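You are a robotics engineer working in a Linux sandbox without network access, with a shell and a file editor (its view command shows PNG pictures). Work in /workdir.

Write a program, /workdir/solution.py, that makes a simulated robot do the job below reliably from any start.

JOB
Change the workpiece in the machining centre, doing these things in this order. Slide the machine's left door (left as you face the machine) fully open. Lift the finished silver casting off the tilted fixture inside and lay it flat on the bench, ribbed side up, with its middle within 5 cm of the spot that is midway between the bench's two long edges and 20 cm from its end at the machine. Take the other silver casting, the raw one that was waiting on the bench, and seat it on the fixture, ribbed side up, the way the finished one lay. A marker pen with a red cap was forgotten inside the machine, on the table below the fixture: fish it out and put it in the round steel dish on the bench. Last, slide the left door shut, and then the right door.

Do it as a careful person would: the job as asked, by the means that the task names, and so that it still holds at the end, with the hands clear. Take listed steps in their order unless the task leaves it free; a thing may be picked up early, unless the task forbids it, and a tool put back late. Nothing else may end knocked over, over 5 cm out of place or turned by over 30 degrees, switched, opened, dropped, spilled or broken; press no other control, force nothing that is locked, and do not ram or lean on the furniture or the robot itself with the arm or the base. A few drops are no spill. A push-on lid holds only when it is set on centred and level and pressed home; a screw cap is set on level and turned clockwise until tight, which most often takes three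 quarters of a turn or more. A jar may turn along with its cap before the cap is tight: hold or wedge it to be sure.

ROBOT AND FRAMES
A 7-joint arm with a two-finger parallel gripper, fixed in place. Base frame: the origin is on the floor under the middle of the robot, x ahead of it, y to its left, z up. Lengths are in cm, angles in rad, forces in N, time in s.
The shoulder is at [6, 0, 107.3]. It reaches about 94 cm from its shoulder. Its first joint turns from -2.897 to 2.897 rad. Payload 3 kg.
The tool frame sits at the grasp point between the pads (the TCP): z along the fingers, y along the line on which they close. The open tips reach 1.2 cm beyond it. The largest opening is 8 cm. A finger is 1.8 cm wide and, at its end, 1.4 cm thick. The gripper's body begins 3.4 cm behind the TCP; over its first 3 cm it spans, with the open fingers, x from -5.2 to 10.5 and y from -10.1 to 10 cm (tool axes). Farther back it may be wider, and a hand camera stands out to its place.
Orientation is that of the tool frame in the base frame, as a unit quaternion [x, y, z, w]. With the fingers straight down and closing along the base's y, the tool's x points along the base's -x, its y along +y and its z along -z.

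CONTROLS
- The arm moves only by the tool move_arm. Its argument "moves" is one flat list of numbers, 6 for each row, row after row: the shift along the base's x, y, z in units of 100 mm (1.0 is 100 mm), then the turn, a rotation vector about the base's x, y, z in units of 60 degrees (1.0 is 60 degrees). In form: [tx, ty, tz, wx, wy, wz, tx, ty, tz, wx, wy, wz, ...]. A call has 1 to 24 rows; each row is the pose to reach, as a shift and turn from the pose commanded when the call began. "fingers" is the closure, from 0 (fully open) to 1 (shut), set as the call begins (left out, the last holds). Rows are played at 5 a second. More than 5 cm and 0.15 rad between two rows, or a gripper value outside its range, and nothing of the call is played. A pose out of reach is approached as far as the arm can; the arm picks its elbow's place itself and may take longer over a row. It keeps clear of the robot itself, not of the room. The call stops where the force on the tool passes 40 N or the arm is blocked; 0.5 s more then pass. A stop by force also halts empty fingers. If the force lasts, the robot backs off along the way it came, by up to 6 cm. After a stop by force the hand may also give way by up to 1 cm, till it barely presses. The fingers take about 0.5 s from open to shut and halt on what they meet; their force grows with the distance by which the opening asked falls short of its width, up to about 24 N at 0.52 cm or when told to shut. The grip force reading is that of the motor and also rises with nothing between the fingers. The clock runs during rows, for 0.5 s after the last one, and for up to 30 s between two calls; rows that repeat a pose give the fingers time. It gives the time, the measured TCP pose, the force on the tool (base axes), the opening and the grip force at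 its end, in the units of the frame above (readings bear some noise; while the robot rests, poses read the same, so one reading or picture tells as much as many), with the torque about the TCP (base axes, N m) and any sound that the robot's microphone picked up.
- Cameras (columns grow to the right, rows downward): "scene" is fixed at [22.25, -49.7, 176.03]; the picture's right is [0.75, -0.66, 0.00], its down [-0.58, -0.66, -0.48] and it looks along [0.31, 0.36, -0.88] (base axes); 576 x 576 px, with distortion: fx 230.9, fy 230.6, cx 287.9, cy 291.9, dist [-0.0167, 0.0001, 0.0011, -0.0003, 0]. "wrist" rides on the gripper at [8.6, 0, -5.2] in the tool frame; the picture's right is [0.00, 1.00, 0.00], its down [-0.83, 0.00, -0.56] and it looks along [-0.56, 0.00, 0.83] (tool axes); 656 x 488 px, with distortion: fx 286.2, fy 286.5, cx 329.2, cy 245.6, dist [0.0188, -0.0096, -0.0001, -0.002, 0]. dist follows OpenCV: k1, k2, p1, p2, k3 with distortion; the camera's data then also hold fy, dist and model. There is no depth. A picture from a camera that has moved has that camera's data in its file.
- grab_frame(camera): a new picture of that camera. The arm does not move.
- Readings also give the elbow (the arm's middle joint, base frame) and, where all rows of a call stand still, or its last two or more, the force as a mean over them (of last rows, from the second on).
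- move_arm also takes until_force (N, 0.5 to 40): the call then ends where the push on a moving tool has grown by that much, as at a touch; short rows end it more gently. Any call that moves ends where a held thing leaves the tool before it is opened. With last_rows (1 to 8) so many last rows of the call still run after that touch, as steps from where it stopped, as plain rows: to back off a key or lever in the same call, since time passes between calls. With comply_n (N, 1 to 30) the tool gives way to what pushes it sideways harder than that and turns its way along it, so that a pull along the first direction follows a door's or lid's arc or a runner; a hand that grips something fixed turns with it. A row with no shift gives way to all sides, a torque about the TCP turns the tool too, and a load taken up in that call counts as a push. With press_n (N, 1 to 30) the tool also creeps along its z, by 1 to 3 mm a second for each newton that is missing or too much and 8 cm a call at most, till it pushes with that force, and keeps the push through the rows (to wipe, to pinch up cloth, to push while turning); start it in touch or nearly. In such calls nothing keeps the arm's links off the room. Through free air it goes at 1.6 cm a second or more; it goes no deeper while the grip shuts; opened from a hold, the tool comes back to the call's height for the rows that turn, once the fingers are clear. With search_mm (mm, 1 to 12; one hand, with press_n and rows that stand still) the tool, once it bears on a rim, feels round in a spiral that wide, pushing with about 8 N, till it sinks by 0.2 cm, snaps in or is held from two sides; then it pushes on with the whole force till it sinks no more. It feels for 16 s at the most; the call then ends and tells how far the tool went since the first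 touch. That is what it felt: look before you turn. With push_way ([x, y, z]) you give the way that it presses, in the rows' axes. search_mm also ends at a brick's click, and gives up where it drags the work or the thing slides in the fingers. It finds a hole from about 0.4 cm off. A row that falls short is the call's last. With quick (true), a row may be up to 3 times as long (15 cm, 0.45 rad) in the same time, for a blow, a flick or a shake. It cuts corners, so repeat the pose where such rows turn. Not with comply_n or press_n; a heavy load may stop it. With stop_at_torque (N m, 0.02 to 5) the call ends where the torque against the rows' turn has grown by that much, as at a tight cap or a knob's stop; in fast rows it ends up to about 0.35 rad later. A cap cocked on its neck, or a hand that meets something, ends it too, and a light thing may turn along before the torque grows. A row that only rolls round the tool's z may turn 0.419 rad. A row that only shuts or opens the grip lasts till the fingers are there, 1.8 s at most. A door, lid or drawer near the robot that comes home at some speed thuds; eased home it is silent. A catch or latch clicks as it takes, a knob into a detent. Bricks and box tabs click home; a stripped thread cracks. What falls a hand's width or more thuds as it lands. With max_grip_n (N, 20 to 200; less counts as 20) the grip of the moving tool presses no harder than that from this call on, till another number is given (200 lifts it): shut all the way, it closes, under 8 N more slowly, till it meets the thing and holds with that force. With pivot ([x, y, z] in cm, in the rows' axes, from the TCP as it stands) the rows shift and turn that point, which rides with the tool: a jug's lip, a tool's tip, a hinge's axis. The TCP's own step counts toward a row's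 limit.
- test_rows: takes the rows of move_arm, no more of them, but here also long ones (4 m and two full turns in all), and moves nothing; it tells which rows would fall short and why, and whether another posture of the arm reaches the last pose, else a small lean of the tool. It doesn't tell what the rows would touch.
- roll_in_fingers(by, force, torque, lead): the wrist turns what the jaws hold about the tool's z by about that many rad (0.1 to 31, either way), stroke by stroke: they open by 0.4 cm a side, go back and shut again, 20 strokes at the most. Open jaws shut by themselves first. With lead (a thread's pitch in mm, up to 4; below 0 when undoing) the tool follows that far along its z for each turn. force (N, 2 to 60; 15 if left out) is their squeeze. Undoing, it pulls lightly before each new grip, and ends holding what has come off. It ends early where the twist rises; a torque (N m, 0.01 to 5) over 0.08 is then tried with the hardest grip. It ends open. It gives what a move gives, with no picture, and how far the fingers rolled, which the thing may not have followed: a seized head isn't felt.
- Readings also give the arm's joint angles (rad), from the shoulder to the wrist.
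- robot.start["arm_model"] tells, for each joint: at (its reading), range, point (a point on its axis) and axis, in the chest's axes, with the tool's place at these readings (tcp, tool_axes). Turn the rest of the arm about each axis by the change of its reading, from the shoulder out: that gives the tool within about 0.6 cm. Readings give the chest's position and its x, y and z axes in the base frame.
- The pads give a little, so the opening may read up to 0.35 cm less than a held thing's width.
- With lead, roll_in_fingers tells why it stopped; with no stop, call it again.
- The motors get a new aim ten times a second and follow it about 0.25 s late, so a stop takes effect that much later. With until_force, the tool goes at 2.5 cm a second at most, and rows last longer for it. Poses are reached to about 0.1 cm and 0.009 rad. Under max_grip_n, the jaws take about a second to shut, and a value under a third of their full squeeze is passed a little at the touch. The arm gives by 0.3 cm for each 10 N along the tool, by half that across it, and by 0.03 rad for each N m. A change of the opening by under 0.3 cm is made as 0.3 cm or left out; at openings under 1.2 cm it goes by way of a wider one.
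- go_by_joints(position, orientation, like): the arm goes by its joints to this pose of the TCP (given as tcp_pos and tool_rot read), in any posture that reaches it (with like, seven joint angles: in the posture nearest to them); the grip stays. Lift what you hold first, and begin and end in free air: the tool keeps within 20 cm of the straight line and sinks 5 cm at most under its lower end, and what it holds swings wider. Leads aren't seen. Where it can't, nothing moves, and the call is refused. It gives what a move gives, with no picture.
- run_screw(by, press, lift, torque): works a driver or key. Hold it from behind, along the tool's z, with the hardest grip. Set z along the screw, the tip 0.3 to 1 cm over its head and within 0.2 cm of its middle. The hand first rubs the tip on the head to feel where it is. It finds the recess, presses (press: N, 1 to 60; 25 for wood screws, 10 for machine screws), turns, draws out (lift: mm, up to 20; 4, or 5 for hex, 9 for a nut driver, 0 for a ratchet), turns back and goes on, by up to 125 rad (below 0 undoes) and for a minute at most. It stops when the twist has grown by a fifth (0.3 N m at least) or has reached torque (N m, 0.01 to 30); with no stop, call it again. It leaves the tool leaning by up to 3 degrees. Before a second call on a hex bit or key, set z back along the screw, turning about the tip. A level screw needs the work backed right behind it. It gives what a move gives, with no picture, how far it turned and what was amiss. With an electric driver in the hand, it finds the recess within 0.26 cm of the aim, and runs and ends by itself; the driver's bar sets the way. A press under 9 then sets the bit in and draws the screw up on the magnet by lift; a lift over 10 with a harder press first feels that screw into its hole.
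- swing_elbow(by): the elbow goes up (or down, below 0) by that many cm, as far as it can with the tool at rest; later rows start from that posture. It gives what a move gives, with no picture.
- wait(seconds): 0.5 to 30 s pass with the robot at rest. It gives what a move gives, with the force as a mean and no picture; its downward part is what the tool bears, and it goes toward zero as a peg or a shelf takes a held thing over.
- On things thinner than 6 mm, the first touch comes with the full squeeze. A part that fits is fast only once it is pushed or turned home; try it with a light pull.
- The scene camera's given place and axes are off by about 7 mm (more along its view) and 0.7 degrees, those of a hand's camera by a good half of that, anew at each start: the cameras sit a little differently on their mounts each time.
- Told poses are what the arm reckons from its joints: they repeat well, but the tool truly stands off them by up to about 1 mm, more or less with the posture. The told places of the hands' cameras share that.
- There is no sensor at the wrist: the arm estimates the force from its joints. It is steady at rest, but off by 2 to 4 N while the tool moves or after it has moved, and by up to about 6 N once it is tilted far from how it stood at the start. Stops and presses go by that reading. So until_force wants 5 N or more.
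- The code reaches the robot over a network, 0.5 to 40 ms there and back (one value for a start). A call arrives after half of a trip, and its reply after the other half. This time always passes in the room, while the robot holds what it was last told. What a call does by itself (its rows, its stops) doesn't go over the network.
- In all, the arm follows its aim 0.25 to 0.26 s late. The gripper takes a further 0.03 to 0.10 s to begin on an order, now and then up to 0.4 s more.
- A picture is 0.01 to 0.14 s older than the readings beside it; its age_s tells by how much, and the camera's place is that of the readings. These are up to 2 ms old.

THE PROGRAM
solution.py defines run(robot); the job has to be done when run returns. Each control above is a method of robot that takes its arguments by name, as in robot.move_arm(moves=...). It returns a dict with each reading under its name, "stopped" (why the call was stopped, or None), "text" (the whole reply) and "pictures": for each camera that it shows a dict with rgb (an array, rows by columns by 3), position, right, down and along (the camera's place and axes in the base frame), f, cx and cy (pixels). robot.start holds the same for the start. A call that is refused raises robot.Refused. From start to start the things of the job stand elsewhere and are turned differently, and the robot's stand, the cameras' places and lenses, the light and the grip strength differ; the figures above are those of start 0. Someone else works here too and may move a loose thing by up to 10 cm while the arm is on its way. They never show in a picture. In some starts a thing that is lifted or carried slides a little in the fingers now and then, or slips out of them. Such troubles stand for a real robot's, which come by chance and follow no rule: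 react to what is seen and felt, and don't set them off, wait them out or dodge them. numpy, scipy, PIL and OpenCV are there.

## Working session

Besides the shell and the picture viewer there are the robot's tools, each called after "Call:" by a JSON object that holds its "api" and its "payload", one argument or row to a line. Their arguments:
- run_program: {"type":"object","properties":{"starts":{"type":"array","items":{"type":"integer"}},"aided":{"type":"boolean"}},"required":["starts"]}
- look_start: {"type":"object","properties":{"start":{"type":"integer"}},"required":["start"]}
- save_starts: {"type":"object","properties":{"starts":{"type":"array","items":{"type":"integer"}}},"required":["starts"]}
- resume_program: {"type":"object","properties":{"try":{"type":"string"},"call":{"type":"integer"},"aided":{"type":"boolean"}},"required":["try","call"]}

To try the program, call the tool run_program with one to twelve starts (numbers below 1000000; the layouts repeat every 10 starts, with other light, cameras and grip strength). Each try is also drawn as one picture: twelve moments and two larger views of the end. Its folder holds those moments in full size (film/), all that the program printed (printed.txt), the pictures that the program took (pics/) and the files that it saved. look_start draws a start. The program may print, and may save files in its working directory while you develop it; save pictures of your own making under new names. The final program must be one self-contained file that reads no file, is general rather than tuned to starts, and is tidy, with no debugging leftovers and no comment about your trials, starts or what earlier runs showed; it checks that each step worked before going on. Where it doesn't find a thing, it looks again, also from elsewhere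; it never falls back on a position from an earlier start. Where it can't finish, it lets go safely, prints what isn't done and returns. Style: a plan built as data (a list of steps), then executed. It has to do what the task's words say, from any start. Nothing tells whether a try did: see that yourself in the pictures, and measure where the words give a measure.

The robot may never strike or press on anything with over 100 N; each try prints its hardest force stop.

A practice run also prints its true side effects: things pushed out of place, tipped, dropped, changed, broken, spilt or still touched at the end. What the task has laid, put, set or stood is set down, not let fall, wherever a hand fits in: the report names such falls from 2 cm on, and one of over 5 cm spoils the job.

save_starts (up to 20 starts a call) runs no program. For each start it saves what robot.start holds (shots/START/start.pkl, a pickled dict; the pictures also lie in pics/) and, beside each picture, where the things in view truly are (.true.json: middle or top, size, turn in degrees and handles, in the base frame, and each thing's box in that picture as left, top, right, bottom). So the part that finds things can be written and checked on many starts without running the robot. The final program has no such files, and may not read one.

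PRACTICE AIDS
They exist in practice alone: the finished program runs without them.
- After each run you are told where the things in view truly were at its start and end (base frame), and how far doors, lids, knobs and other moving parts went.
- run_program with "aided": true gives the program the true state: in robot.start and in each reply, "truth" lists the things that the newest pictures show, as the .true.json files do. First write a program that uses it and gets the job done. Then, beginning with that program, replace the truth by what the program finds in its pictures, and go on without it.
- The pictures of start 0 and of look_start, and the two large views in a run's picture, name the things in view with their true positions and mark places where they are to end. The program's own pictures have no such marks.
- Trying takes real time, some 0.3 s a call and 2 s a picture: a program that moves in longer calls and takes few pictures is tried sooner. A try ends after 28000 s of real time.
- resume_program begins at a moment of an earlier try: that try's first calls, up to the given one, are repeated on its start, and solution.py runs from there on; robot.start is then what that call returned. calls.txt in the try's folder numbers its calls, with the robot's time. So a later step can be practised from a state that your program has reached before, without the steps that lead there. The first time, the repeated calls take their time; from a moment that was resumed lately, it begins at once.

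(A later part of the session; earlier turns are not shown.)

```bash
cd /workdir; ls; ls src dev; wc -l src/*.py solution.py; cat dev/mk.sh; cat dev/hooks.py
```

```text
dev
pics
runs
shots
solution.py
src
start0
v
dev:
base.py
cal.pkl
cal0.pkl
e1.py
e2.py
e3.py
e4.py
e5.py
e6.py
e7.py
e8.py
e9.py
hooks.py
inhand.pkl
lg.sh
lib.py
mk.sh
res.py
sheet.py
t1.py
t10.py
t11.py
t12.py
t13.py
t14.py
t15.py
t16.py
t17.py
t18.py
t19.py
t2.py
t20.py
t21.py
t22.py
t3.py
t4.py
t5.py
t6.py
t7.py
t8.py
t9.py

src:
a_geometry.py
b_vision.py
c_casting.py
d_machine.py
e_bench.py
f_arm.py
g_job.py
   111 src/a_geometry.py
   160 src/b_vision.py
   102 src/c_casting.py
    74 src/d_machine.py
   111 src/e_bench.py
   137 src/f_arm.py
   568 src/g_job.py
  1334 solution.py
  2597 total
#!/bin/bash
cat /workdir/src/[a-z]_*.py "$@" > /workdir/solution.py

# ======== development hooks (not part of the final program)
import pickle as _pk, time as _tm
np.set_printoptions(precision=2,suppress=True,linewidth=200)
TRUTH={}
_log=open('log.txt','w',buffering=1)
def LOG(*a): print(*a,file=_log)
def six(D): return np.r_[D[:3,3],np.degrees(rotation_between(np.eye(4),D))]
class Spy:
    def __init__(s,r): s.r=r; s.start=r.start; s.Refused=r.Refused; s.n=0; s.arm=None; s.job=None; s.last=r.start; s.note(r.start)
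    def note(s,r):
        for t in r.get('truth') or []:
            o=TRUTH.get(t['name'])
            if o and 'centre' in t and t['name'] in ('raw timing cover','marker pen','chip dish','timing cover casting') and (np.linalg.norm(np.subtract(o['centre'],t['centre']))>0.15): LOG('      truth:',t['name'],t['centre'],t.get('yaw'),t.get('tilt'))
            TRUTH[t['name']]=t
    def __getattr__(s,name):
        f=getattr(s.r,name)
        def g(**k):
            r=f(**k); s.n+=1; s.note(r)
            if name=='grab_frame':
                p=dict(r['pictures'][k['camera']]); p['truth']=dict(TRUTH); p['width']=s.last['gripper_width']
                p['T']=pose(s.last['tcp_pos'],Rotation.from_quat(s.last['tool_rot']).as_matrix()); p['mount']=None if s.arm is None else s.arm.mount_error
                p['machine']=getattr(s.job,'machine',None)
                _pk.dump(p,open('%s%03d.pkl'%(k['camera'][0],s.n),'wb')); LOG('  #%d picture'%s.n)
            elif 'tcp_pos' in r:
                s.last=r
                LOG('  #%d %s t=%.1f'%(s.n,name[:5],r['time']),r['tcp_pos'],'F',r['force'],'w',r['gripper_width'],r['grasp_force'],'q',np.round(r['joint angles'],1),'el',(np.round(apply(inverse(s.job.machine),r['elbow'])) if s.job is not None and s.job.machine is not None else '[]'),(r['stopped'] or '')[11:50],' '.join(l for l in r['text'].split('\n') if 'sound' in l or 'heard' in l))
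            return r
        return g
def _fmt(x):
    if isinstance(x,np.ndarray) and x.shape==(4,4): return 'T%s yaw %.1f tilt %.1f'%(x[:3,3],heading(x[:3,0]),math.degrees(math.acos(min(1,abs(x[2,2])))))
    if isinstance(x,tuple): return ' | '.join(_fmt(y) for y in x)
    if isinstance(x,(float,np.floating)): return '%.2f'%x
    return str(x)[:80]
_depth=[0]
def _logged(f,name):
    def g(*a,**k):
        _depth[0]+=1
        try: r=f(*a,**k)
        finally: _depth[0]-=1
        if _depth[0]==0: LOG('    >',name,_fmt(r))
        return r
    return g
for _n in 'settle_casting search_casting casting_near casting_in_fingers survey find_door find_bench find_dish dish_near find_pen pen_in_fingers'.split(): globals()[_n]=_logged(globals()[_n],_n)
for _n in ('landing','pen_grip'): setattr(Job,_n,_logged(getattr(Job,_n),_n))
_init=Job.__init__
def _init2(self,robot):
    _init(self,robot); robot.arm=self.arm; robot.job=self
    if STATE:
        self.__dict__.update(STATE); self.arm.mount_error=STATE['_mount']
Job.__init__=_init2
_perform=perform
def perform(job,step,refused):
    LOG('==',step.what,'| call',job.arm.robot.n+CALL0)
    st={k:v for k,v in job.__dict__.items() if k not in('arm','fixture_views')}; st['_mount']=job.arm.mount_error; st['_call']=job.arm.robot.n+CALL0
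    _pk.dump(st,open('state%d.pkl'%ALL.index(step),'wb'))
    return _perform(job,step,refused)
ALL=list(PLAN); CALL0=0; STATE=None
_print=print
def print(*a,**k):
    _print(*a,**k)
    if not k: _print('!!',*a,file=_log)
_run=run
def run(robot): _run(Spy(robot))

_sif=Job.see_in_fingers
def _sif2(self):
    v=_sif(self)
    if self.carried!=PEN: LOG('    held: tcp in casting',inverse(self.held)[:3,3],min((six(self.held@G)[3:] for G in RING_GRIPS),key=np.linalg.norm))
    return v
Job.see_in_fingers=_sif2
```

```bash
cd /workdir; cat src/g_job.py
```

```text
# ------------------------------------------------------------------- the job

FINISHED, RAW, PEN = "finished casting", "raw casting", "pen"
FRONT, PORCH, OVER_BENCH = (-6, -19, 145), (-12, 22, 135), (-33, 38, 112)  # in the machine's frame
LOOK_ROUND = (-45, -20, -70, 10, -100)  # headings from the shoulder
SURVEY_VIEWS = [((-8, -21, 150), 0), ((5, -25, 150), 35), ((5, -21, 150), -35)]  # eye, roll
BENCH_VIEWS = [((-41, 24, 130), (-38, 58, 72)), ((-54, 22, 126), (-42, 56, 72))]  # eye, target
TABLE_VIEWS = [((11, 0, 122), (32, 0, 93)), ((8, 16, 122), (30, 12, 93)),
               ((6, -8, 124), (28, -10, 93))]
RING_GRIPS = [hand([2.54, -1.41, 0.9], yaw) for yaw in (264.5, 84.5)]  # astride the bore's wall
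RING_WALL, RING_OPENING, PEN_WIDTH = (0.9, 1.65), 2.6, (1.3, 2.3)
CLAMP_CLEARANCE = 9.7
SAG = 0.9  # how far the arm gives when it takes up a casting's weight
ALL_ROUND = span(-180, 177, 3)
PEN_APPROACH = [shift(-4, 0, 12), shift(-5, 0, 2.6), shift(0, 0, 2.6)]
HAND_POINTS = np.vstack([
    shifts((-3.3, 3.3), span(-10.2, 10.2, 1.7), span(-10, -3.4, 1.1))[:, :3, 3],
    shifts((-5.2, 10.5), (-2.5, 0, 2.5), span(-10, -3.4, 2.2))[:, :3, 3],
    *[circle(0, 0, z, 5.5, 2.5)[:, :3] for z in span(-30, -10, 2.5)]])


def require(condition, problem):
    if not condition:
        raise StepFailed(problem)


def within(value, limits):
    return limits[0] <= value <= limits[1]


def alike(A, B, distance, angle):
    return np.all(np.less(gap(A, B), (distance, angle)))


def raised(T, height):
    return shift(z=height) @ T


def leaned(T, degrees):
    """A pose tipped outward, as seen from the shoulder, about its own origin."""
    axis = toward(bearing(T[:3, 3]) - 90) * math.radians(degrees)
    return pose(T[:3, 3], Rotation.from_rotvec(axis).as_matrix() @ T[:3, :3])


class Job:
    """What has been seen so far, and the actions and checks that the plan is made of."""

    def __init__(self, robot):
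        self.arm = Arm(robot)
        self.machine = self.seat = self.bench = self.dish = None
        self.fixture_views = []
        self.sharpness = 0.0  # the share of a casting's edges that this camera shows
        self.doors = {LEFT: SHUT, RIGHT: OPEN}  # where to look for them first
        self.things = {}  # where the castings and the pen were last seen or left
        self.carried = self.held = None  # what is in the fingers, and its pose in the tool frame
        self.vacated = None  # where the raw casting lay
        self.trail = []  # the way back out of a tight place

    # Getting about

    def at(self, point):
        return apply(self.machine, point)

    def local(self, T):
        return inverse(self.machine) @ T

    def station(self, point, like=None):
        """The hand upright at a point of the machine's frame, its wrist turned as in a pose."""
        place = self.at(point)
        return hand(place, bearing(place) - (0 if like is None else wrist_turn(like)))

    def travel(self, T):
        """Move through free air, going round the front of the robot with the elbow up."""
        start, end = self.local(self.arm.tool)[1, 3], self.local(T)[1, 3]
        for point in (FRONT, PORCH, OVER_BENCH)[::1 if start < end else -1]:
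            if min(start, end) + 6 < point[1] < max(start, end) - 2:
                self.arm.move(self.station(point, like=T))
                self.arm.raise_elbow()
        self.arm.move(T)

    def go_in(self, *poses, step=3.0):
        for T in poses:
            self.trail.append(self.arm.tool)
            self.arm.move(T, step=step)

    def go_out(self, step=3.0, keep=0):
        while len(self.trail) > keep:
            self.arm.move(self.trail[-1], step=step)
            self.trail.pop()

    def look_from(self, eye, target, roll=0.0):
        self.travel(viewpoint(eye, target, roll))
        return self.arm.look()

    def convincing(self, quality):
        return quality > 0.72 * self.sharpness

    # Holding things

    def take_hold(self, name, T):
        self.carried, self.held = name, inverse(self.arm.tool) @ T
        self.arm.top_step = FREE_STEP if name == PEN else LOADED_STEP

    def lose_hold(self):
        self.things[self.carried] = self.arm.tool @ self.held
        self.carried = self.held = None
        self.arm.top_step = FREE_STEP

    def carrying(self, T):
        """The tool pose that has the held thing at a pose."""
        return T @ inverse(self.held)

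    def see_in_fingers(self):
        """Measure how the held thing now sits in the grip."""
        view, tool = self.arm.look(), self.arm.tool
        require(self.arm.squeezes, f"the {self.carried} is no longer in the fingers")
        if self.carried == PEN:
            T = pen_in_fingers(view, tool, self.held)
        else:
            T, quality = casting_in_fingers(view, tool, self.held)
            require(self.convincing(quality), "the casting in the fingers could not be made out")
        self.held = inverse(tool) @ T
        return view

    # The machine and its doors

    def spot_machine(self):
        """The machine's rough frame, from a look round with the arm drawn in."""
        way = bearing(self.arm.tool[:3, 3])
        self.arm.move(hand(SHOULDER + 22 * toward(way) + [0, 0, 40], way))
        for way in LOOK_ROUND:
            middle = np.append((SHOULDER + 78 * toward(way))[:2], SEAT[2, 3])
            view = self.arm.look_from(viewpoint(SHOULDER + 15 * toward(way) + [0, 0, 43], middle))
            rough, _ = search_casting(view, middle, 33, SEAT_TILT, way - 90 + span(-45, 45, 3))
            casting, quality = casting_near(view, rough, 1.0)
            if quality > 0.33:
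                return machine_under(casting)
        raise StepFailed("no casting was seen on the fixture")

    def survey_machine(self, views):
        machine, mount_error, quality = survey(views, self.machine)
        require(quality > 0.3, "the views of the fixture do not agree")
        self.machine, self.arm.mount_error = machine, mount_error
        self.seat = self.things[FINISHED] = machine @ SEAT
        return quality

    def find_machine(self):
        self.arm.set_jaws(OPENING)
        self.machine = self.spot_machine()
        self.trail = [self.arm.tool]
        views = [self.arm.look_from(viewpoint(self.at(eye), self.at(SEAT[:3, 3]), roll))
                 for eye, roll in SURVEY_VIEWS]
        self.sharpness, self.fixture_views = self.survey_machine(views), views
        self.go_out()

    def machine_is_found(self):
        return self.seat is not None

    def handle_grip(self, side, slid):
        """The hand turns with the door, to keep clear of what stands beside the opening."""
        return self.machine @ hand([0, handle_y(side, slid), 136.5], side * 0.85 * slid, 65)

    def see_door(self, side):
        """Look for a door until it is seen from straight before its handle."""
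        for guess in (self.doors[side], OPEN / 2, SHUT, OPEN):
            for _ in range(2):
                grip = self.handle_grip(side, guess)
                eye = grip[:3, 3] - 22 * toward(heading(grip[:3, 2]))
                slid, score = find_door(self.look_from(eye, grip[:3, 3] - [0, 0, 5]),
                                        self.machine, side)
                if score > 0.3 and abs(slid - guess) < 3:
                    self.doors[side] = slid
                    return slid
                guess = np.clip(slid, SHUT, OPEN)
        raise StepFailed("the door's handle was not found")

    def slide_door(self, side, end):
        """Take a door by its handle and ease it up to its stop."""
        arm, slid = self.arm, self.see_door(side)
        arm.set_jaws(5.5)
        arm.move(backed(self.handle_grip(side, slid), 10))
        self.go_in(self.handle_grip(side, slid), step=2)
        require(abs(arm.set_jaws(0) - 2 * HANDLE_RADIUS) < 0.5, "the fingers missed the handle")
        way = 1 if end == OPEN else -1
        try:
            if abs(end - slid) > 2:
                arm.move(self.handle_grip(side, end - 1.0 * way), step=1.1)
            arm.feel(self.handle_grip(side, end + 0.8 * way), 20, step=0.08)
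        finally:
            self.trail = [backed(arm.tool, 10)]
            self.doors[side] = abs(self.local(arm.tool)[1, 3]) - handle_y(LEFT, SHUT)
        arm.set_jaws(5.5)
        self.go_out()

    def door_is(self, side, end):
        return abs(self.see_door(side) - end) < 0.8

    # The bench

    def find_bench(self):
        for eye, target in BENCH_VIEWS:
            view = self.look_from(self.at(eye), self.at(target))
            bench, score = find_bench(view, self.machine @ BENCH_FROM_MACHINE)
            if score > 0.25:
                self.bench = bench
                self.see_casting_on_bench(RAW, view)
                self.see_dish(view)
                return

    def bench_is_found(self):
        return self.dish is not None

    def is_over_bench(self, T):
        x, y, _ = apply(inverse(self.bench), T[:3, 3])
        return x < 0 and abs(y) < BENCH_WIDTH / 2

    def bench_views(self, last_seen, first=None):
        """Pictures to look for a thing in: the one at hand, one from close by, then wide ones."""
        if first is not None:
            yield first
        if last_seen is not None and self.is_over_bench(last_seen):
            place = np.append(last_seen[:2, 3], BENCH_TOP + 2)
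            eye = SHOULDER + np.clip(radius(place) - 22, 40, 62) * toward(bearing(place))
            yield self.look_from(np.append(eye[:2], BENCH_TOP + 37), place)
        for eye, target in BENCH_VIEWS:
            yield self.look_from(self.at(eye), self.at(target))

    def castings_beside(self, name):
        """The castings on the bench, other than the one named."""
        return [T for other, T in self.things.items()
                if other not in (name, PEN, self.carried) and self.is_over_bench(T)]

    def see_casting_on_bench(self, name, view=None):
        middle = apply(self.bench, [-45, -10, HALF_THICKNESS])
        for view in self.bench_views(self.things.get(name), view):
            rough, _ = search_casting(view, middle, 48, 0, ALL_ROUND, self.castings_beside(name))
            T, quality = casting_near(view, rough, 1.0)
            if self.convincing(quality):
                self.things[name] = T
                return T
        raise StepFailed(f"the {name} was not found on the bench")

    def see_dish(self, view=None):
        for view in self.bench_views(self.dish, view):
            dish, score = find_dish(view, self.bench, self.castings_beside(None))
            if score > 0.42:
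                self.dish = dish
                return view
        raise StepFailed("the dish was not found")

    # Taking the castings

    def see_casting_below(self, name):
        view = self.arm.look()
        for reach in (1.0, 3.0):
            T, quality = casting_near(view, self.things[name], reach)
            if self.convincing(quality):
                self.things[name] = T
                return T
        raise StepFailed(f"the {name} is not where it was seen")

    def grip_casting(self, name, grip):
        """From above a casting, close in on it by eye and grip the whole wall of its bore."""
        arm = self.arm
        self.go_in(backed(self.see_casting_below(name) @ grip, 2.8), step=2)
        casting = self.see_casting_below(name)
        arm.move(backed(casting @ grip, 2.4), step=1)
        arm.feel(backed(casting @ grip, -0.8), 8, step=0.3)
        require(gap(arm.tool, casting @ grip)[0] < 0.6, "the fingers did not get round the wall")
        require(within(arm.set_jaws(0), RING_WALL), "the fingers missed the bore's wall")
        self.take_hold(name, casting)

    def lift_casting(self, height):
        """Take the casting's weight before it moves, so that it does not drag on guide pins."""
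        rows = [raised(self.arm.tool, SAG * t) for t in (1 / 3, 2 / 3, 1)]
        stopped = self.arm.play(rows + [backed(rows[-1], height * t) for t in eased(16)])
        require(not stopped, stopped)
        self.see_in_fingers()

    def way_to_fixture(self, T):
        """Poses from the porch in to above a tool pose on the fixture, passing over the clamps."""
        above = pose(CLAMP_CLEARANCE * self.seat[:3, 2]) @ T
        before = pose(self.machine[:3, :3] @ [-35, 5, 0]) @ above
        return [self.station(PORCH, like=T), before, above]

    def take_off_fixture(self, name):
        arm, grip = self.arm, RING_GRIPS[0]
        self.things[name] = self.seat
        arm.set_jaws(RING_OPENING)
        porch, *way = self.way_to_fixture(self.seat @ grip)
        self.travel(porch)
        arm.raise_elbow()
        self.go_in(*way)
        if self.fixture_views:
            views, self.fixture_views = self.fixture_views + [arm.look()], []
            self.survey_machine(views)
        self.grip_casting(name, grip)
        self.lift_casting(6)
        self.trail = self.way_to_fixture(self.carrying(self.seat))
        self.go_out()

    def draw_nearer(self, name):
        """Hook the shut fingers into a casting's bore and draw it toward the robot."""
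        arm, casting = self.arm, self.things[name]
        bore = apply(casting, [*BORE, 0.9])
        out = toward(bearing(bore))
        hooks = [leaned(hand(bore - 1.5 * out, bearing(bore) + 180), a) for a in range(0, 25, 4)]
        hooks = [T for T in hooks if reachable(T)]
        require(hooks, f"the {name} lies out of reach")
        distance = max(radius(apply(casting, RING_GRIPS[0][:3, 3])) - 76.5, 2) + 1.5
        arm.set_jaws(0)
        self.travel(raised(hooks[0], 8))
        require(alike(self.see_casting_below(name), casting, 1.2, 5), f"the {name} has moved")
        self.trail = [arm.tool]
        require(not arm.feel(hooks[0], 10, step=0.5), "the fingers did not go into the bore")
        arm.move(pose(-distance * out) @ hooks[0], step=0.8)
        arm.move(pose(out) @ arm.tool, step=1)
        self.trail = [raised(arm.tool, 10)]
        self.go_out()

    def take_off_bench(self, name):
        for _ in range(4):
            casting = self.see_casting_on_bench(name)
            grips = [G for G in RING_GRIPS if reachable(backed(casting @ G, -0.5))]
            if grips:
                break
            self.draw_nearer(name)
        require(grips, f"the {name} lies out of reach")
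        self.arm.set_jaws(RING_OPENING)
        self.travel(backed(casting @ grips[0], 9))
        self.grip_casting(name, grips[0])
        self.vacated = self.things[name]
        self.lift_casting(3)
        self.trail = [raised(self.arm.tool, 15)]
        self.go_out()

    def take_casting(self, name):
        if self.carried:
            return
        if self.local(self.things[name])[0, 3] > 0:
            self.take_off_fixture(name)
        else:
            self.take_off_bench(name)

    # Setting the castings down

    def let_go_of_casting(self):
        self.arm.set_jaws(RING_OPENING)
        self.lose_hold()
        self.arm.move(backed(self.arm.tool, 3), step=1)

    def landing(self, place):
        """Where and how leaned to lay the held casting: near a place and clear of the rest."""
        others, now, options = self.castings_beside(None), self.arm.tool @ self.held, []
        for short, aside, yaw in itertools.product(range(4), (-2, 0, 2), range(130, 251, 10)):
            offset = apply(turn("z", bearing(place)), [-short, aside, 0])
            T = flat(place + offset, bearing(place) + yaw)
            leans = [a for a in range(21) if reachable(raised(leaned(self.carrying(T), a), -0.5))]
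            room = min(room_beside(T, others, self.dish), 4)
            if leans and room > 0.5:
                cost = 0.4 * leans[0] + 0.25 * offset @ offset + 0.02 * gap(now, T)[1] - 2 * room
                options.append((cost, T, leans[0]))
        require(options, "the place on the bench is not free or out of reach")
        _, T, lean = min(options, key=lambda option: option[0])
        return leaned(self.carrying(T), lean), lean

    def lay_on_bench(self, place):
        arm = self.arm
        self.travel(raised(self.landing(place)[0], 14))
        self.see_in_fingers()
        down, lean = self.landing(place)
        arm.move(raised(down, 14))
        self.go_in(raised(down, 2.5 + 0.3 * lean), step=2)
        arm.feel(raised(down, -0.6), 17, step=0.4)
        require(arm.tool[2, 3] < down[2, 3] + 1.0, "the casting met something above the bench")
        self.let_go_of_casting()
        self.go_out()

    def seat_casting(self):
        """Lower the held casting between the guide pins, measuring it afresh on the way."""
        arm, name = self.arm, self.carried
        self.travel(self.station(PORCH, like=self.carrying(self.seat)))
        arm.raise_elbow()
        self.see_in_fingers()
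        self.go_in(*self.way_to_fixture(self.carrying(self.seat))[1:])
        self.see_in_fingers()
        self.go_in(self.carrying(self.seat @ shift(y=0.05, z=5)), step=1.5)
        self.see_in_fingers()
        for _ in range(3):
            arm.move(self.carrying(self.seat @ shift(y=0.05, z=4.5)), step=1)
            arm.feel(self.carrying(self.seat @ shift(z=-0.7)), 28, step=0.3)
            self.see_in_fingers()
            if alike(arm.tool @ self.held, self.seat, 0.7, 4):
                self.let_go_of_casting()
                self.see_casting_below(name)
                self.trail.pop()
                return self.go_out()
            self.lift_casting(4)
        raise StepFailed("the casting did not go down onto its seat")

    def unload(self):
        self.take_casting(FINISHED)
        self.lay_on_bench(apply(self.bench, SPOT))

    def finished_lies_on_spot(self):
        T = self.see_casting_on_bench(FINISHED)
        return np.linalg.norm(T[:3, 3] - apply(self.bench, SPOT)) < 4.2 and T[2, 2] > 0.998

    def load(self):
        self.take_casting(RAW)
        self.seat_casting()

    def raw_is_seated(self):
        return alike(self.things[RAW], self.seat, 0.45, 1.5)

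    # The pen

    def see_pen_on_table(self):
        self.travel(self.station((-12, 0, 130)))
        self.trail = [self.arm.tool]
        for eye, target in TABLE_VIEWS:
            view = self.arm.look_from(viewpoint(self.at(eye), self.at(target)))
            pen, score = find_pen(view, TABLE_TOP + PEN_RADIUS)
            if score > 0.9:
                return pen
        raise StepFailed("the pen was not found")

    def pen_grip(self, pen):
        """The grip that leaves the hand most room, and how askew it stands to the pen."""
        pen, options = self.local(pen), []
        for yaw, pitch, back in itertools.product(range(-50, 51, 5), (20, 25, 30, 35), (2.2, 4)):
            along = pen[:3, 0] * np.sign(pen[:3, 0] @ toward(yaw) + 1e-9)
            askew = abs(wrap(heading(along) - yaw))
            T = hand(pen[:3, 3] - back * along + [0, 0, 0.75], yaw, pitch)
            room = min(room_in_machine(apply(way @ T, HAND_POINTS))
                       for way in [np.eye(4), *PEN_APPROACH])
            if askew <= 58 and room > 0:
                options.append((min(room, 2.0) - (askew / 35) ** 2 - 0.2 * back, askew, T))
        require(options, "the hand has no room at the pen")
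        _, askew, T = max(options, key=lambda option: option[0])
        return T, askew

    def take_pen_off_table(self):
        """Grip the pen. One that lies askew to the hand is first turned into line by the fingers."""
        arm, pen = self.arm, self.see_pen_on_table()
        self.trail.append(arm.tool)
        for _ in range(8):
            grip, askew = self.pen_grip(pen)
            arm.set_jaws(OPENING)
            arm.move(self.machine @ PEN_APPROACH[0] @ grip, step=2)
            expected, (pen, score) = pen, find_pen(arm.look(), pen[2, 3])
            require(score > 0.9, "the pen is not where it was seen")
            if not alike(pen, expected, 1.2, 8):
                continue
            grip = pose((self.local(pen) - self.local(expected))[:3, 3]) @ grip
            self.go_in(*[self.machine @ way @ grip for way in PEN_APPROACH[1:]], step=1.2)
            self.trail.append(arm.tool)
            arm.feel(self.machine @ grip, 10)
            for width in span(2.5, 3 + askew / 20, 0.4)[::-1]:
                arm.set_jaws(width)
            if askew <= 25:
                return self.grip_pen(pen)
            arm.set_jaws(5.0)
            self.go_out(step=1.2, keep=2)
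            pen, score = find_pen(arm.look(), pen[2, 3])
            require(score > 0.9, "the pen is not where it was turned")
        raise StepFailed("the pen did not come into line with the hand")

    def grip_pen(self, pen):
        """Shut the fingers, which bring the pen into line, and come away with it."""
        arm = self.arm
        require(within(arm.set_jaws(0), PEN_WIDTH), "the fingers missed the pen")
        axis = np.cross(arm.tool[:3, 1], [0, 0, 1])
        middle = arm.tool[:3, 3] + axis * (axis @ (pen - arm.tool)[:3, 3])
        self.take_hold(PEN, flat([*middle[:2], pen[2, 3]], heading(axis)))
        self.go_out(step=1.5, keep=2)
        self.go_out()

    def laying_pen(self, place):
        """The tool pose that has the held pen level at a place, pointing along the bench."""
        return self.carrying(flat(place, heading(-np.sign(self.held[0, 0]) * self.bench[:3, 0])))

    def lay_pen(self, place):
        self.go_in(raised(self.laying_pen(place), 2), step=2)
        self.arm.feel(self.laying_pen(place), 8)
        self.arm.set_jaws(self.arm.jaws + 1.2)
        self.lose_hold()
        self.go_out(step=1.5)

    def put_pen_away(self):
        if not self.carried:
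            self.take_pen_off_table()
        self.see_dish()
        self.see_in_fingers()
        self.travel(raised(self.laying_pen(apply(self.dish, ON_SWARF)), 9))
        self.dish, score = dish_near(self.see_in_fingers(), self.dish)
        require(score > 0.33, "the dish is not where it was seen")
        self.lay_pen(apply(self.dish, ON_SWARF))

    def pen_is_in_dish(self):
        pen, score = find_pen(self.see_dish(), BENCH_TOP + DISH_HEIGHT)
        return score > 0.5 and np.linalg.norm((pen - self.dish)[:2, 3]) < 3.5

    # After trouble

    def recover(self):
        """Back out to free air, leaving the fingers shut only on a thing that they carry."""
        self.arm.rest()
        if self.carried and not self.arm.squeezes:
            self.lose_hold()
        if self.arm.squeezes and not self.carried:
            self.arm.set_jaws(self.arm.jaws + 1.5)
        self.go_out(step=1.5)

    def let_go_safely(self):
        """Set down what is held where it came from, or on the bench where room has been made."""
        self.recover()
        if self.carried == FINISHED and self.vacated is None:
            self.seat_casting()
        elif self.carried == PEN:
            place = np.append(self.vacated[:2, 3], BENCH_TOP + PEN_RADIUS + 1)
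            self.travel(raised(self.laying_pen(place), 15))
            self.lay_pen(place)
        elif self.carried:
            self.lay_on_bench(self.vacated[:3, 3])


Step = collections.namedtuple("Step", "what act check arguments", defaults=[()])

PLAN = [
    Step("find the machine", Job.find_machine, Job.machine_is_found),
    Step("open the left door", Job.slide_door, Job.door_is, (LEFT, OPEN)),
    Step("find the bench, the raw casting and the dish", Job.find_bench, Job.bench_is_found),
    Step("lay the finished casting on the bench", Job.unload, Job.finished_lies_on_spot),
    Step("seat the raw casting on the fixture", Job.load, Job.raw_is_seated),
    Step("put the pen in the dish", Job.put_pen_away, Job.pen_is_in_dish),
    Step("shut the left door", Job.slide_door, Job.door_is, (LEFT, SHUT)),
    Step("shut the right door", Job.slide_door, Job.door_is, (RIGHT, SHUT)),
]
TRIES = 5


def perform(job, step, troubles):
    """Do a step until its check holds. Tells whether it came to that."""
    for attempt in range(TRIES):
        try:
            if attempt:
                job.recover()
            step.act(job, *step.arguments)
            require(step.check(job, *step.arguments), "the check after it did not hold")
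            return True
        except troubles as trouble:
            print(f"Trouble with '{step.what}': {trouble}")
    return False


def run(robot):
    job, troubles = Job(robot), (StepFailed, robot.Refused)
    for index, step in enumerate(PLAN):
        if not perform(job, step, troubles):
            try:
                job.let_go_safely()
            except troubles as trouble:
                print(f"Trouble with letting go: {trouble}")
            print("Not done:", "; ".join(left.what for left in PLAN[index:]) + ".")
            return
    print("The job is done.")
```

```bash
cd /workdir; cat src/a_geometry.py src/b_vision.py src/c_casting.py
```

```text
"""Change the workpiece in the machining centre.

The job is the list of steps in PLAN, at the end of this file. Lengths are in cm
and poses are 4 x 4 matrices. The program knows the shapes of the machine and of
the castings; where anything stands is measured with the cameras.
"""
import collections
import itertools
import math

import cv2
import numpy as np
from scipy.ndimage import maximum_filter
from scipy.optimize import least_squares
from scipy.spatial.transform import Rotation


class StepFailed(Exception):
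    """A step could not be finished."""


# ------------------------------------------------------------------ geometry

def unit(v):
    v = np.asarray(v, float)
    return v / np.linalg.norm(v, axis=-1, keepdims=True)


def pose(position, rotation=np.eye(3)):
    T = np.eye(4)
    T[:3, :3], T[:3, 3] = rotation, position
    return T


def shift(x=0.0, y=0.0, z=0.0):
    return pose([x, y, z])


def turn(axis, degrees):
    return pose([0, 0, 0], Rotation.from_euler(axis, degrees, degrees=True).as_matrix())


def twist(six):
    """The pose given by a shift and a rotation vector."""
    return pose(six[:3], Rotation.from_rotvec(six[3:]).as_matrix())


def inverse(T):
    return np.linalg.inv(T)


def apply(T, points):
    return np.asarray(points, float) @ T[:3, :3].T + T[:3, 3]


def rotation_between(A, B):
    return Rotation.from_matrix(B[:3, :3] @ A[:3, :3].T).as_rotvec()


def gap(A, B):
    """Distance (cm) and angle (degrees) between two poses."""
    return (np.linalg.norm(B[:3, 3] - A[:3, 3]),
            math.degrees(np.linalg.norm(rotation_between(A, B))))


def heading(v):
    return math.degrees(math.atan2(v[1], v[0]))


def toward(degrees):
    return np.array([math.cos(math.radians(degrees)), math.sin(math.radians(degrees)), 0.0])


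def wrap(degrees):
    return (degrees + 180) % 360 - 180


def flat(position, yaw):
    return pose(position) @ turn("z", yaw)


def hand(position, yaw, pitch=0.0, roll=0.0):
    """Tool pose: fingers pitched from straight down toward yaw, camera behind them."""
    return flat(position, yaw) @ turn("y", 180 - pitch) @ turn("z", roll)


def backed(T, distance):
    return T @ shift(z=-distance)


def span(low, high, step):
    return np.arange(low, high + step / 2, step)


def shifts(xs, ys, zs=(0.0,)):
    poses = np.tile(np.eye(4), (len(xs) * len(ys) * len(zs), 1, 1))
    poses[:, :3, 3] = list(itertools.product(xs, ys, zs))
    return poses


def turns(axis, angles):
    return np.array([turn(axis, a) for a in angles])


def combine(*sets):
    """All products of one pose from each set."""
    poses = np.eye(4)[None]
    for more in sets:
        poses = (poses[:, None] @ np.reshape(more, (1, -1, 4, 4))).reshape(-1, 4, 4)
    return poses


# -------------------------------------------------------------------- vision
# A shape is an array of points on a thing's edges: x, y, z and the edge's direction.

def circle(x, y, z, radius, spacing):
    a = np.linspace(0, 2 * math.pi, max(8, round(2 * math.pi * radius / spacing)), endpoint=False)
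    cos, sin = np.cos(a), np.sin(a)
    return np.c_[x + radius * cos, y + radius * sin, z + 0 * a, -sin, cos, 0 * a]


def line(a, b, spacing):
    a, b = np.array(a, float), np.array(b, float)
    count = max(1, round(np.linalg.norm(b - a) / spacing))
    t = (np.arange(count)[:, None] + 0.5) / count
    return np.c_[a + t * (b - a), np.tile(unit(b - a), (count, 1))]


class View:
    """A picture with its camera."""

    def __init__(self, picture, jaws=None):
        self.rgb = np.asarray(picture["rgb"], np.float32)
        self.grey = np.log(self.rgb.mean(axis=2) + 12)
        axes = np.column_stack([picture[k] for k in ("right", "down", "along")])
        self.told = pose(picture["position"], Rotation.from_matrix(axes).as_matrix())
        self.place = self.told
        self.focal = np.array([picture["f"], picture.get("fy", picture["f"])])
        self.middle = np.array([picture["cx"], picture["cy"]])
        self.dist = np.array(picture.get("dist", [0] * 5), float)
        self.free = np.zeros(self.grey.shape, np.uint8)
        self.free[3:-3, 3:-3] = 1
        if jaws is not None:
            self.hide_fingers(jaws)
        self.fields = {}

    def hide_fingers(self, jaws):
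        for side in (-1, 1):
            outline = [(jaws * 14 - 22, 334), (jaws * 14 + 62, 334), (jaws * 25 + 135, 488),
                       (jaws * 22, 488), (jaws * 14 - 18, 420)]
            corners = [(self.middle[0] + side * x, y) for x, y in outline]
            cv2.fillPoly(self.free, [np.int32(corners)], 0)

    def corrected(self, mount_error):
        self.place = self.told @ twist(mount_error)
        return self

    def project(self, points):
        c = (points - self.place[:3, 3]) @ self.place[:3, :3]
        depth = np.maximum(c[..., 2], 1e-3)
        x, y = np.clip(c[..., 0] / depth, -2, 2), np.clip(c[..., 1] / depth, -2, 2)
        k1, k2, p1, p2, k3 = self.dist
        r = x * x + y * y
        g = 1 + r * (k1 + r * (k2 + r * k3))
        return self.middle + self.focal * np.stack(
            [x * g + 2 * p1 * x * y + p2 * (r + 2 * x * x),
             y * g + p1 * (r + 2 * y * y) + 2 * p2 * x * y], axis=-1)

    def cast(self, pixel, height):
        """The point at a height that a pixel shows, leaving distortion aside."""
        ray = self.place[:3, :3] @ np.append((pixel - self.middle) / self.focal, 1)
        return self.place[:3, 3] + ray * (height - self.place[2, 3]) / min(ray[2], -1e-3)

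    def scale(self, point):
        """Pixels per cm at a point."""
        return self.focal[0] / np.linalg.norm(point - self.place[:3, 3])

    @staticmethod
    def sample(image, pixels):
        at = pixels.reshape(-1, 2).astype(np.float32)
        rows = np.pad(at, ((0, -len(at) % 1024), (0, 0))).reshape(-1, 1024, 2)
        values = cv2.remap(image, rows, None, cv2.INTER_LINEAR).reshape(rows.size // 2, -1)
        return values[:len(at)].reshape(pixels.shape[:-1] + image.shape[2:])

    def sees(self, pixels):
        return self.sample(self.free, pixels) > 0

    def thinned(self, T, shape):
        """Those of a shape's points that spread evenly over the picture."""
        pixels = self.project(apply(T, shape[:, :3]))
        seen = self.sees(pixels) | (not self.sees(pixels).any())
        return shape[seen][np.unique(pixels[seen] // 12, axis=0, return_index=True)[1]]

    def edges_at(self, poses, shape):
        """Where a shape's edge points fall in the picture, and their normals there."""
        R, t = poses[..., :3, :3], poses[..., None, :3, 3]
        points = shape[:, :3] @ np.swapaxes(R, -1, -2) + t
        tangents = shape[:, 3:] @ np.swapaxes(R, -1, -2)
        pixels = self.project(points)
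        along = self.project(points + 0.02 * tangents) - pixels + 1e-9
        return pixels, unit(along[..., ::-1] * [1, -1])

    def edge_field(self, blur):
        """Strength and doubled direction of the edges, so that their sign does not count."""
        if blur not in self.fields:
            smooth = cv2.GaussianBlur(self.grey, (0, 0), max(0.7, blur / 2))
            gx, gy = (cv2.Sobel(smooth, -1, dx, 1 - dx, scale=1 / 8) for dx in (1, 0))
            norm = gx * gx + gy * gy + (0.03 / max(1, blur / 2)) ** 2
            field = np.dstack([gx * gx - gy * gy, 2 * gx * gy]) / norm[..., None]
            self.fields[blur] = cv2.GaussianBlur(field * self.free[..., None], (0, 0), blur)
        return self.fields[blur]

    def match(self, poses, shape, blur):
        """How well the picture's edges bear out the shape at each pose (up to 1)."""
        scores = []
        for some in np.array_split(poses, 1 + len(poses) * len(shape) // 200000):
            pixels, n = self.edges_at(some, shape)
            field = self.sample(self.edge_field(blur), pixels)
            agree = (field[..., 0] * (n[..., 0] ** 2 - n[..., 1] ** 2)
                     + field[..., 1] * 2 * n[..., 0] * n[..., 1])
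            scores.append(agree.mean(axis=1))
        return np.concatenate(scores)

    def measure(self, T, shape, reach):
        """The nearest clear edge, within reach pixels, for each of the shape's points."""
        pixels, n = self.edges_at(T, shape)
        seen = self.sees(pixels)
        steps = span(-reach - 1, reach + 1, 0.5)
        across = pixels[:, None] + steps[:, None] * n[:, None]
        along = (n[:, ::-1] * [1, -1])[:, None]
        profile = sum(self.sample(self.grey, across + k * along) for k in (-1, 0, 1)) / 3
        slope = np.abs(profile[:, 2:] - profile[:, :-2])
        peak = (slope[:, 1:-1] >= slope[:, :-2]) & (slope[:, 1:-1] > slope[:, 2:])
        merit = np.sqrt(slope[:, 1:-1]) * peak * np.exp(-(steps[2:-2] / reach) ** 2)
        best, i = merit.argmax(axis=1) + 1, np.arange(len(pixels))
        left, top, right = slope[i, best - 1], slope[i, best], slope[i, best + 1]
        offset = steps[best + 1] + 0.25 * (right - left) / np.maximum(2 * top - left - right, 1e-6)
        found = seen & (merit.max(axis=1) > 0) & (top > 0.035)
        return shape[found, :3], (pixels + offset[:, None] * n)[found], n[found], seen.sum()

    def misfit(self, T, measured):
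        points, pixels, normals, _ = measured
        return ((self.project(apply(T, points)) - pixels) * normals).sum(axis=1)

    def share(self, T, measured, tolerance):
        """The share of the points in view that lie on an edge."""
        return (np.abs(self.misfit(T, measured)) < tolerance).sum() / max(measured[3], 1)


def peaks(scores, count):
    """Indices of the best local maxima of a grid of scores."""
    tops = np.flatnonzero(scores == maximum_filter(scores, 5))
    return tops[np.argsort(-scores.ravel()[tops])[:count]]


def away_from(poses, others):
    """Which of the poses lie well away from all the others."""
    return np.all([np.linalg.norm(poses[:, :3, 3] - T[:3, 3], axis=1) > 12 for T in others], axis=0)


def fit_pose(view, shape, T, reaches):
    """Draw a pose onto the picture's edges. Returns it and the share of points that fit."""
    for reach in reaches:
        measured = view.measure(T, shape, reach)
        if len(measured[0]) < 40:
            return T, 0.0
        step = least_squares(lambda s: view.misfit(T @ twist(s), measured), np.zeros(6),
                             loss="cauchy", f_scale=reach / 4, x_scale=[1, 1, 1, 0.1, 0.1, 0.1])
        T = T @ twist(step.x)
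    return T, view.share(T, measured, reach / 3)


# --------------------------------------------------------------- the casting
# Its frame lies at the middle of its bounding box, with z out of the ribbed side.

HALF_THICKNESS = 1.5
BORE = (-1.91, -0.98)
OUTLINE = np.array([
    (-2.36, 16.16), (-0.34, 16.16), (0.66, 12.03), (8.39, 6.01), (13.44, 4.88), (17.89, -2.76),
    (17.87, -6.44), (14.95, -8.42), (8.07, -9.96), (8.07, -13.93), (3.6, -16.25), (-0.86, -16.25),
    (-2.65, -12.58), (-8.69, -7.59), (-13.75, -4.96), (-17.86, -4.55)])
BOLT_HOLES = [
    (-1.23, 14.82), (-0.02, 10.83), (4.09, 7.83), (7.9, 4.75), (12.59, 3.73), (16.6, -4.35),
    (14.9, -7.04), (7.0, -9.27), (6.7, -13.17), (3.11, -10.79), (-1.52, -11.81), (-7.74, -6.71),
    (-15.87, -3.61), (-11.36, 2.0), (-6.43, 8.81), (8.91, -3.96)]
BORE_RINGS = [(3.9, 1.45), (5.01, 1.48), (7.89, 1.08), (8.41, 0.88)]  # radius, z
CUPS = [  # x, y, z, radii
    (12.31, -0.96, 1.26, (2.78, 3.3)), (1.08, -14.02, 1.31, (1.02, 1.64)),
    (-0.71, -10.48, 0.65, (0.53, 1.02))]
RIBS = [  # from, to, z, half width
    ((6.0, -5.16), (15.5, -4.97), 1.03, 0.27), ((6.0, -7.02), (13.5, -7.31), 0.42, 0.15),
    ((4.15, -8.31), (5.03, -14.31), 0.84, 0.15),
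    *[(BORE + 5.3 * toward(a)[:2], BORE + 7.2 * toward(a)[:2], 0.62, 0.15)
      for a in 17.25 + 45 * np.arange(8)]]


def wall_edges(a, b, z, offsets, spacing):
    a, b = np.append(a, z), np.append(b, z)
    normal = np.cross([0, 0, 1.0], unit(b - a))
    return [line(a + d * normal, b + d * normal, spacing) for d in offsets]


def casting_shape(spacing):
    parts = [circle(*BORE, z, r, spacing) for r, z in BORE_RINGS]
    parts += [circle(x, y, 1.24, r, spacing * 0.6) for x, y in BOLT_HOLES for r in (0.34, 0.91)]
    parts += [circle(x, y, z, r, spacing) for x, y, z, radii in CUPS for r in radii]
    for a, b in zip(OUTLINE, np.roll(OUTLINE, -1, axis=0)):
        parts += wall_edges(a, b, 1.21, (0, -0.65), spacing)
    for a, b, z, half in RIBS:
        parts += wall_edges(a, b, z, (-half, half), spacing)
    return np.vstack(parts)


CASTING = casting_shape(0.45)
CASTING_SPARSE = CASTING[::4]
BORE_ONLY = np.vstack([circle(0, 0, z, r, 1.5) for r, z in BORE_RINGS])
FROM_BORE = shift(-BORE[0], -BORE[1])
RIM = np.vstack([line((*a, 0), (*b, 0), 1.0)[:, :3]
                 for a, b in zip(OUTLINE, np.roll(OUTLINE, -1, axis=0))])


def settle_casting(view, T):
    """Fit the casting from a pose that is within a few millimetres."""
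    pixels = view.scale(T[:3, 3])
    return fit_pose(view, CASTING, T, [max(2.0, k * pixels) for k in (0.35, 0.25, 0.15, 0.12)])


def best_casting(view, poses, expected, blur):
    """Climb from the poses that the picture bears out best, and fit the casting from the top."""
    shape, chance = view.thinned(expected, CASTING), np.random.default_rng(0)
    for blur in np.maximum(blur / np.array([1, 1.5, 2, 3]), 1.0):
        best = poses[np.argsort(-view.match(poses, shape, blur))[:30]]
        spread = blur / view.scale(expected[:3, 3]) * np.repeat([0.75, 0.1], 3)
        poses = combine(best, [np.eye(4), *map(twist, chance.normal(size=(80, 6)) * spread)])
    best = poses[np.argsort(-view.match(poses, shape, blur))[:4]]
    return max((settle_casting(view, T) for T in best), key=lambda fit: fit[1])


def search_casting(view, middle, reach, tilt, yaws, others=()):
    """The casting within reach of a place: first its bore, then its turn. Returns pose and score."""
    lean = turn("x", tilt)
    area = span(-reach, reach, 0.6)
    places = pose(middle) @ shifts(area, area, [apply(lean, [*BORE, 0])[2]])
    slopes = np.arange(yaws[0] + 10, yaws[-1], 20) if tilt else [0]
    scores = np.max([view.match(places @ turn("z", a) @ lean, BORE_ONLY, 1.5) for a in slopes], 0)
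    bores = places[peaks((scores * away_from(places, others)).reshape(len(area), -1), 8)]
    poses = combine(bores, turns("z", yaws), lean @ FROM_BORE)
    found = []
    for T in poses[np.argsort(-view.match(poses, CASTING_SPARSE, 1.5))[:5]]:
        near = span(-0.6, 0.6, 0.3)
        close = combine(pose(T[:3, 3]), shifts(near, near), turns("z", span(-2, 2, 1)),
                        pose([0, 0, 0], T[:3, :3]))
        scores = view.match(close, CASTING, 0.7)
        found.append((close[scores.argmax()], scores.max()))
    return max(found, key=lambda fit: fit[1])


def casting_near(view, T, reach):
    """The casting within about reach cm of a pose, and twice as many degrees."""
    near, tilts = span(-reach, reach, reach / 4), span(-2 * reach, 2 * reach, 2 * reach)
    poses = combine(T, shifts(near, near, near[::2]), turns("z", tilts), turns("x", tilts))
    return best_casting(view, poses, T, reach / 6 * view.scale(T[:3, 3]))


def casting_in_fingers(view, tool, held):
    """The casting in the grip, where it may have swung, sunk or slid along its ring."""
    swings = combine(turns("y", span(-24, 24, 3)),
                     shifts(span(-0.4, 0.4, 0.2), [0], span(-0.3, 1.2, 0.3)))
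    along_ring = combine(inverse(FROM_BORE), turns("z", span(-15, 15, 2)), FROM_BORE)
    poses = combine(tool, swings, held, along_ring)
    below_camera = ((view.place[:3, 3] - poses[:, :3, 3]) * poses[:, :3, 2]).sum(axis=1) > 4
    return best_casting(view, poses[below_camera], tool @ held, 6.0)
```

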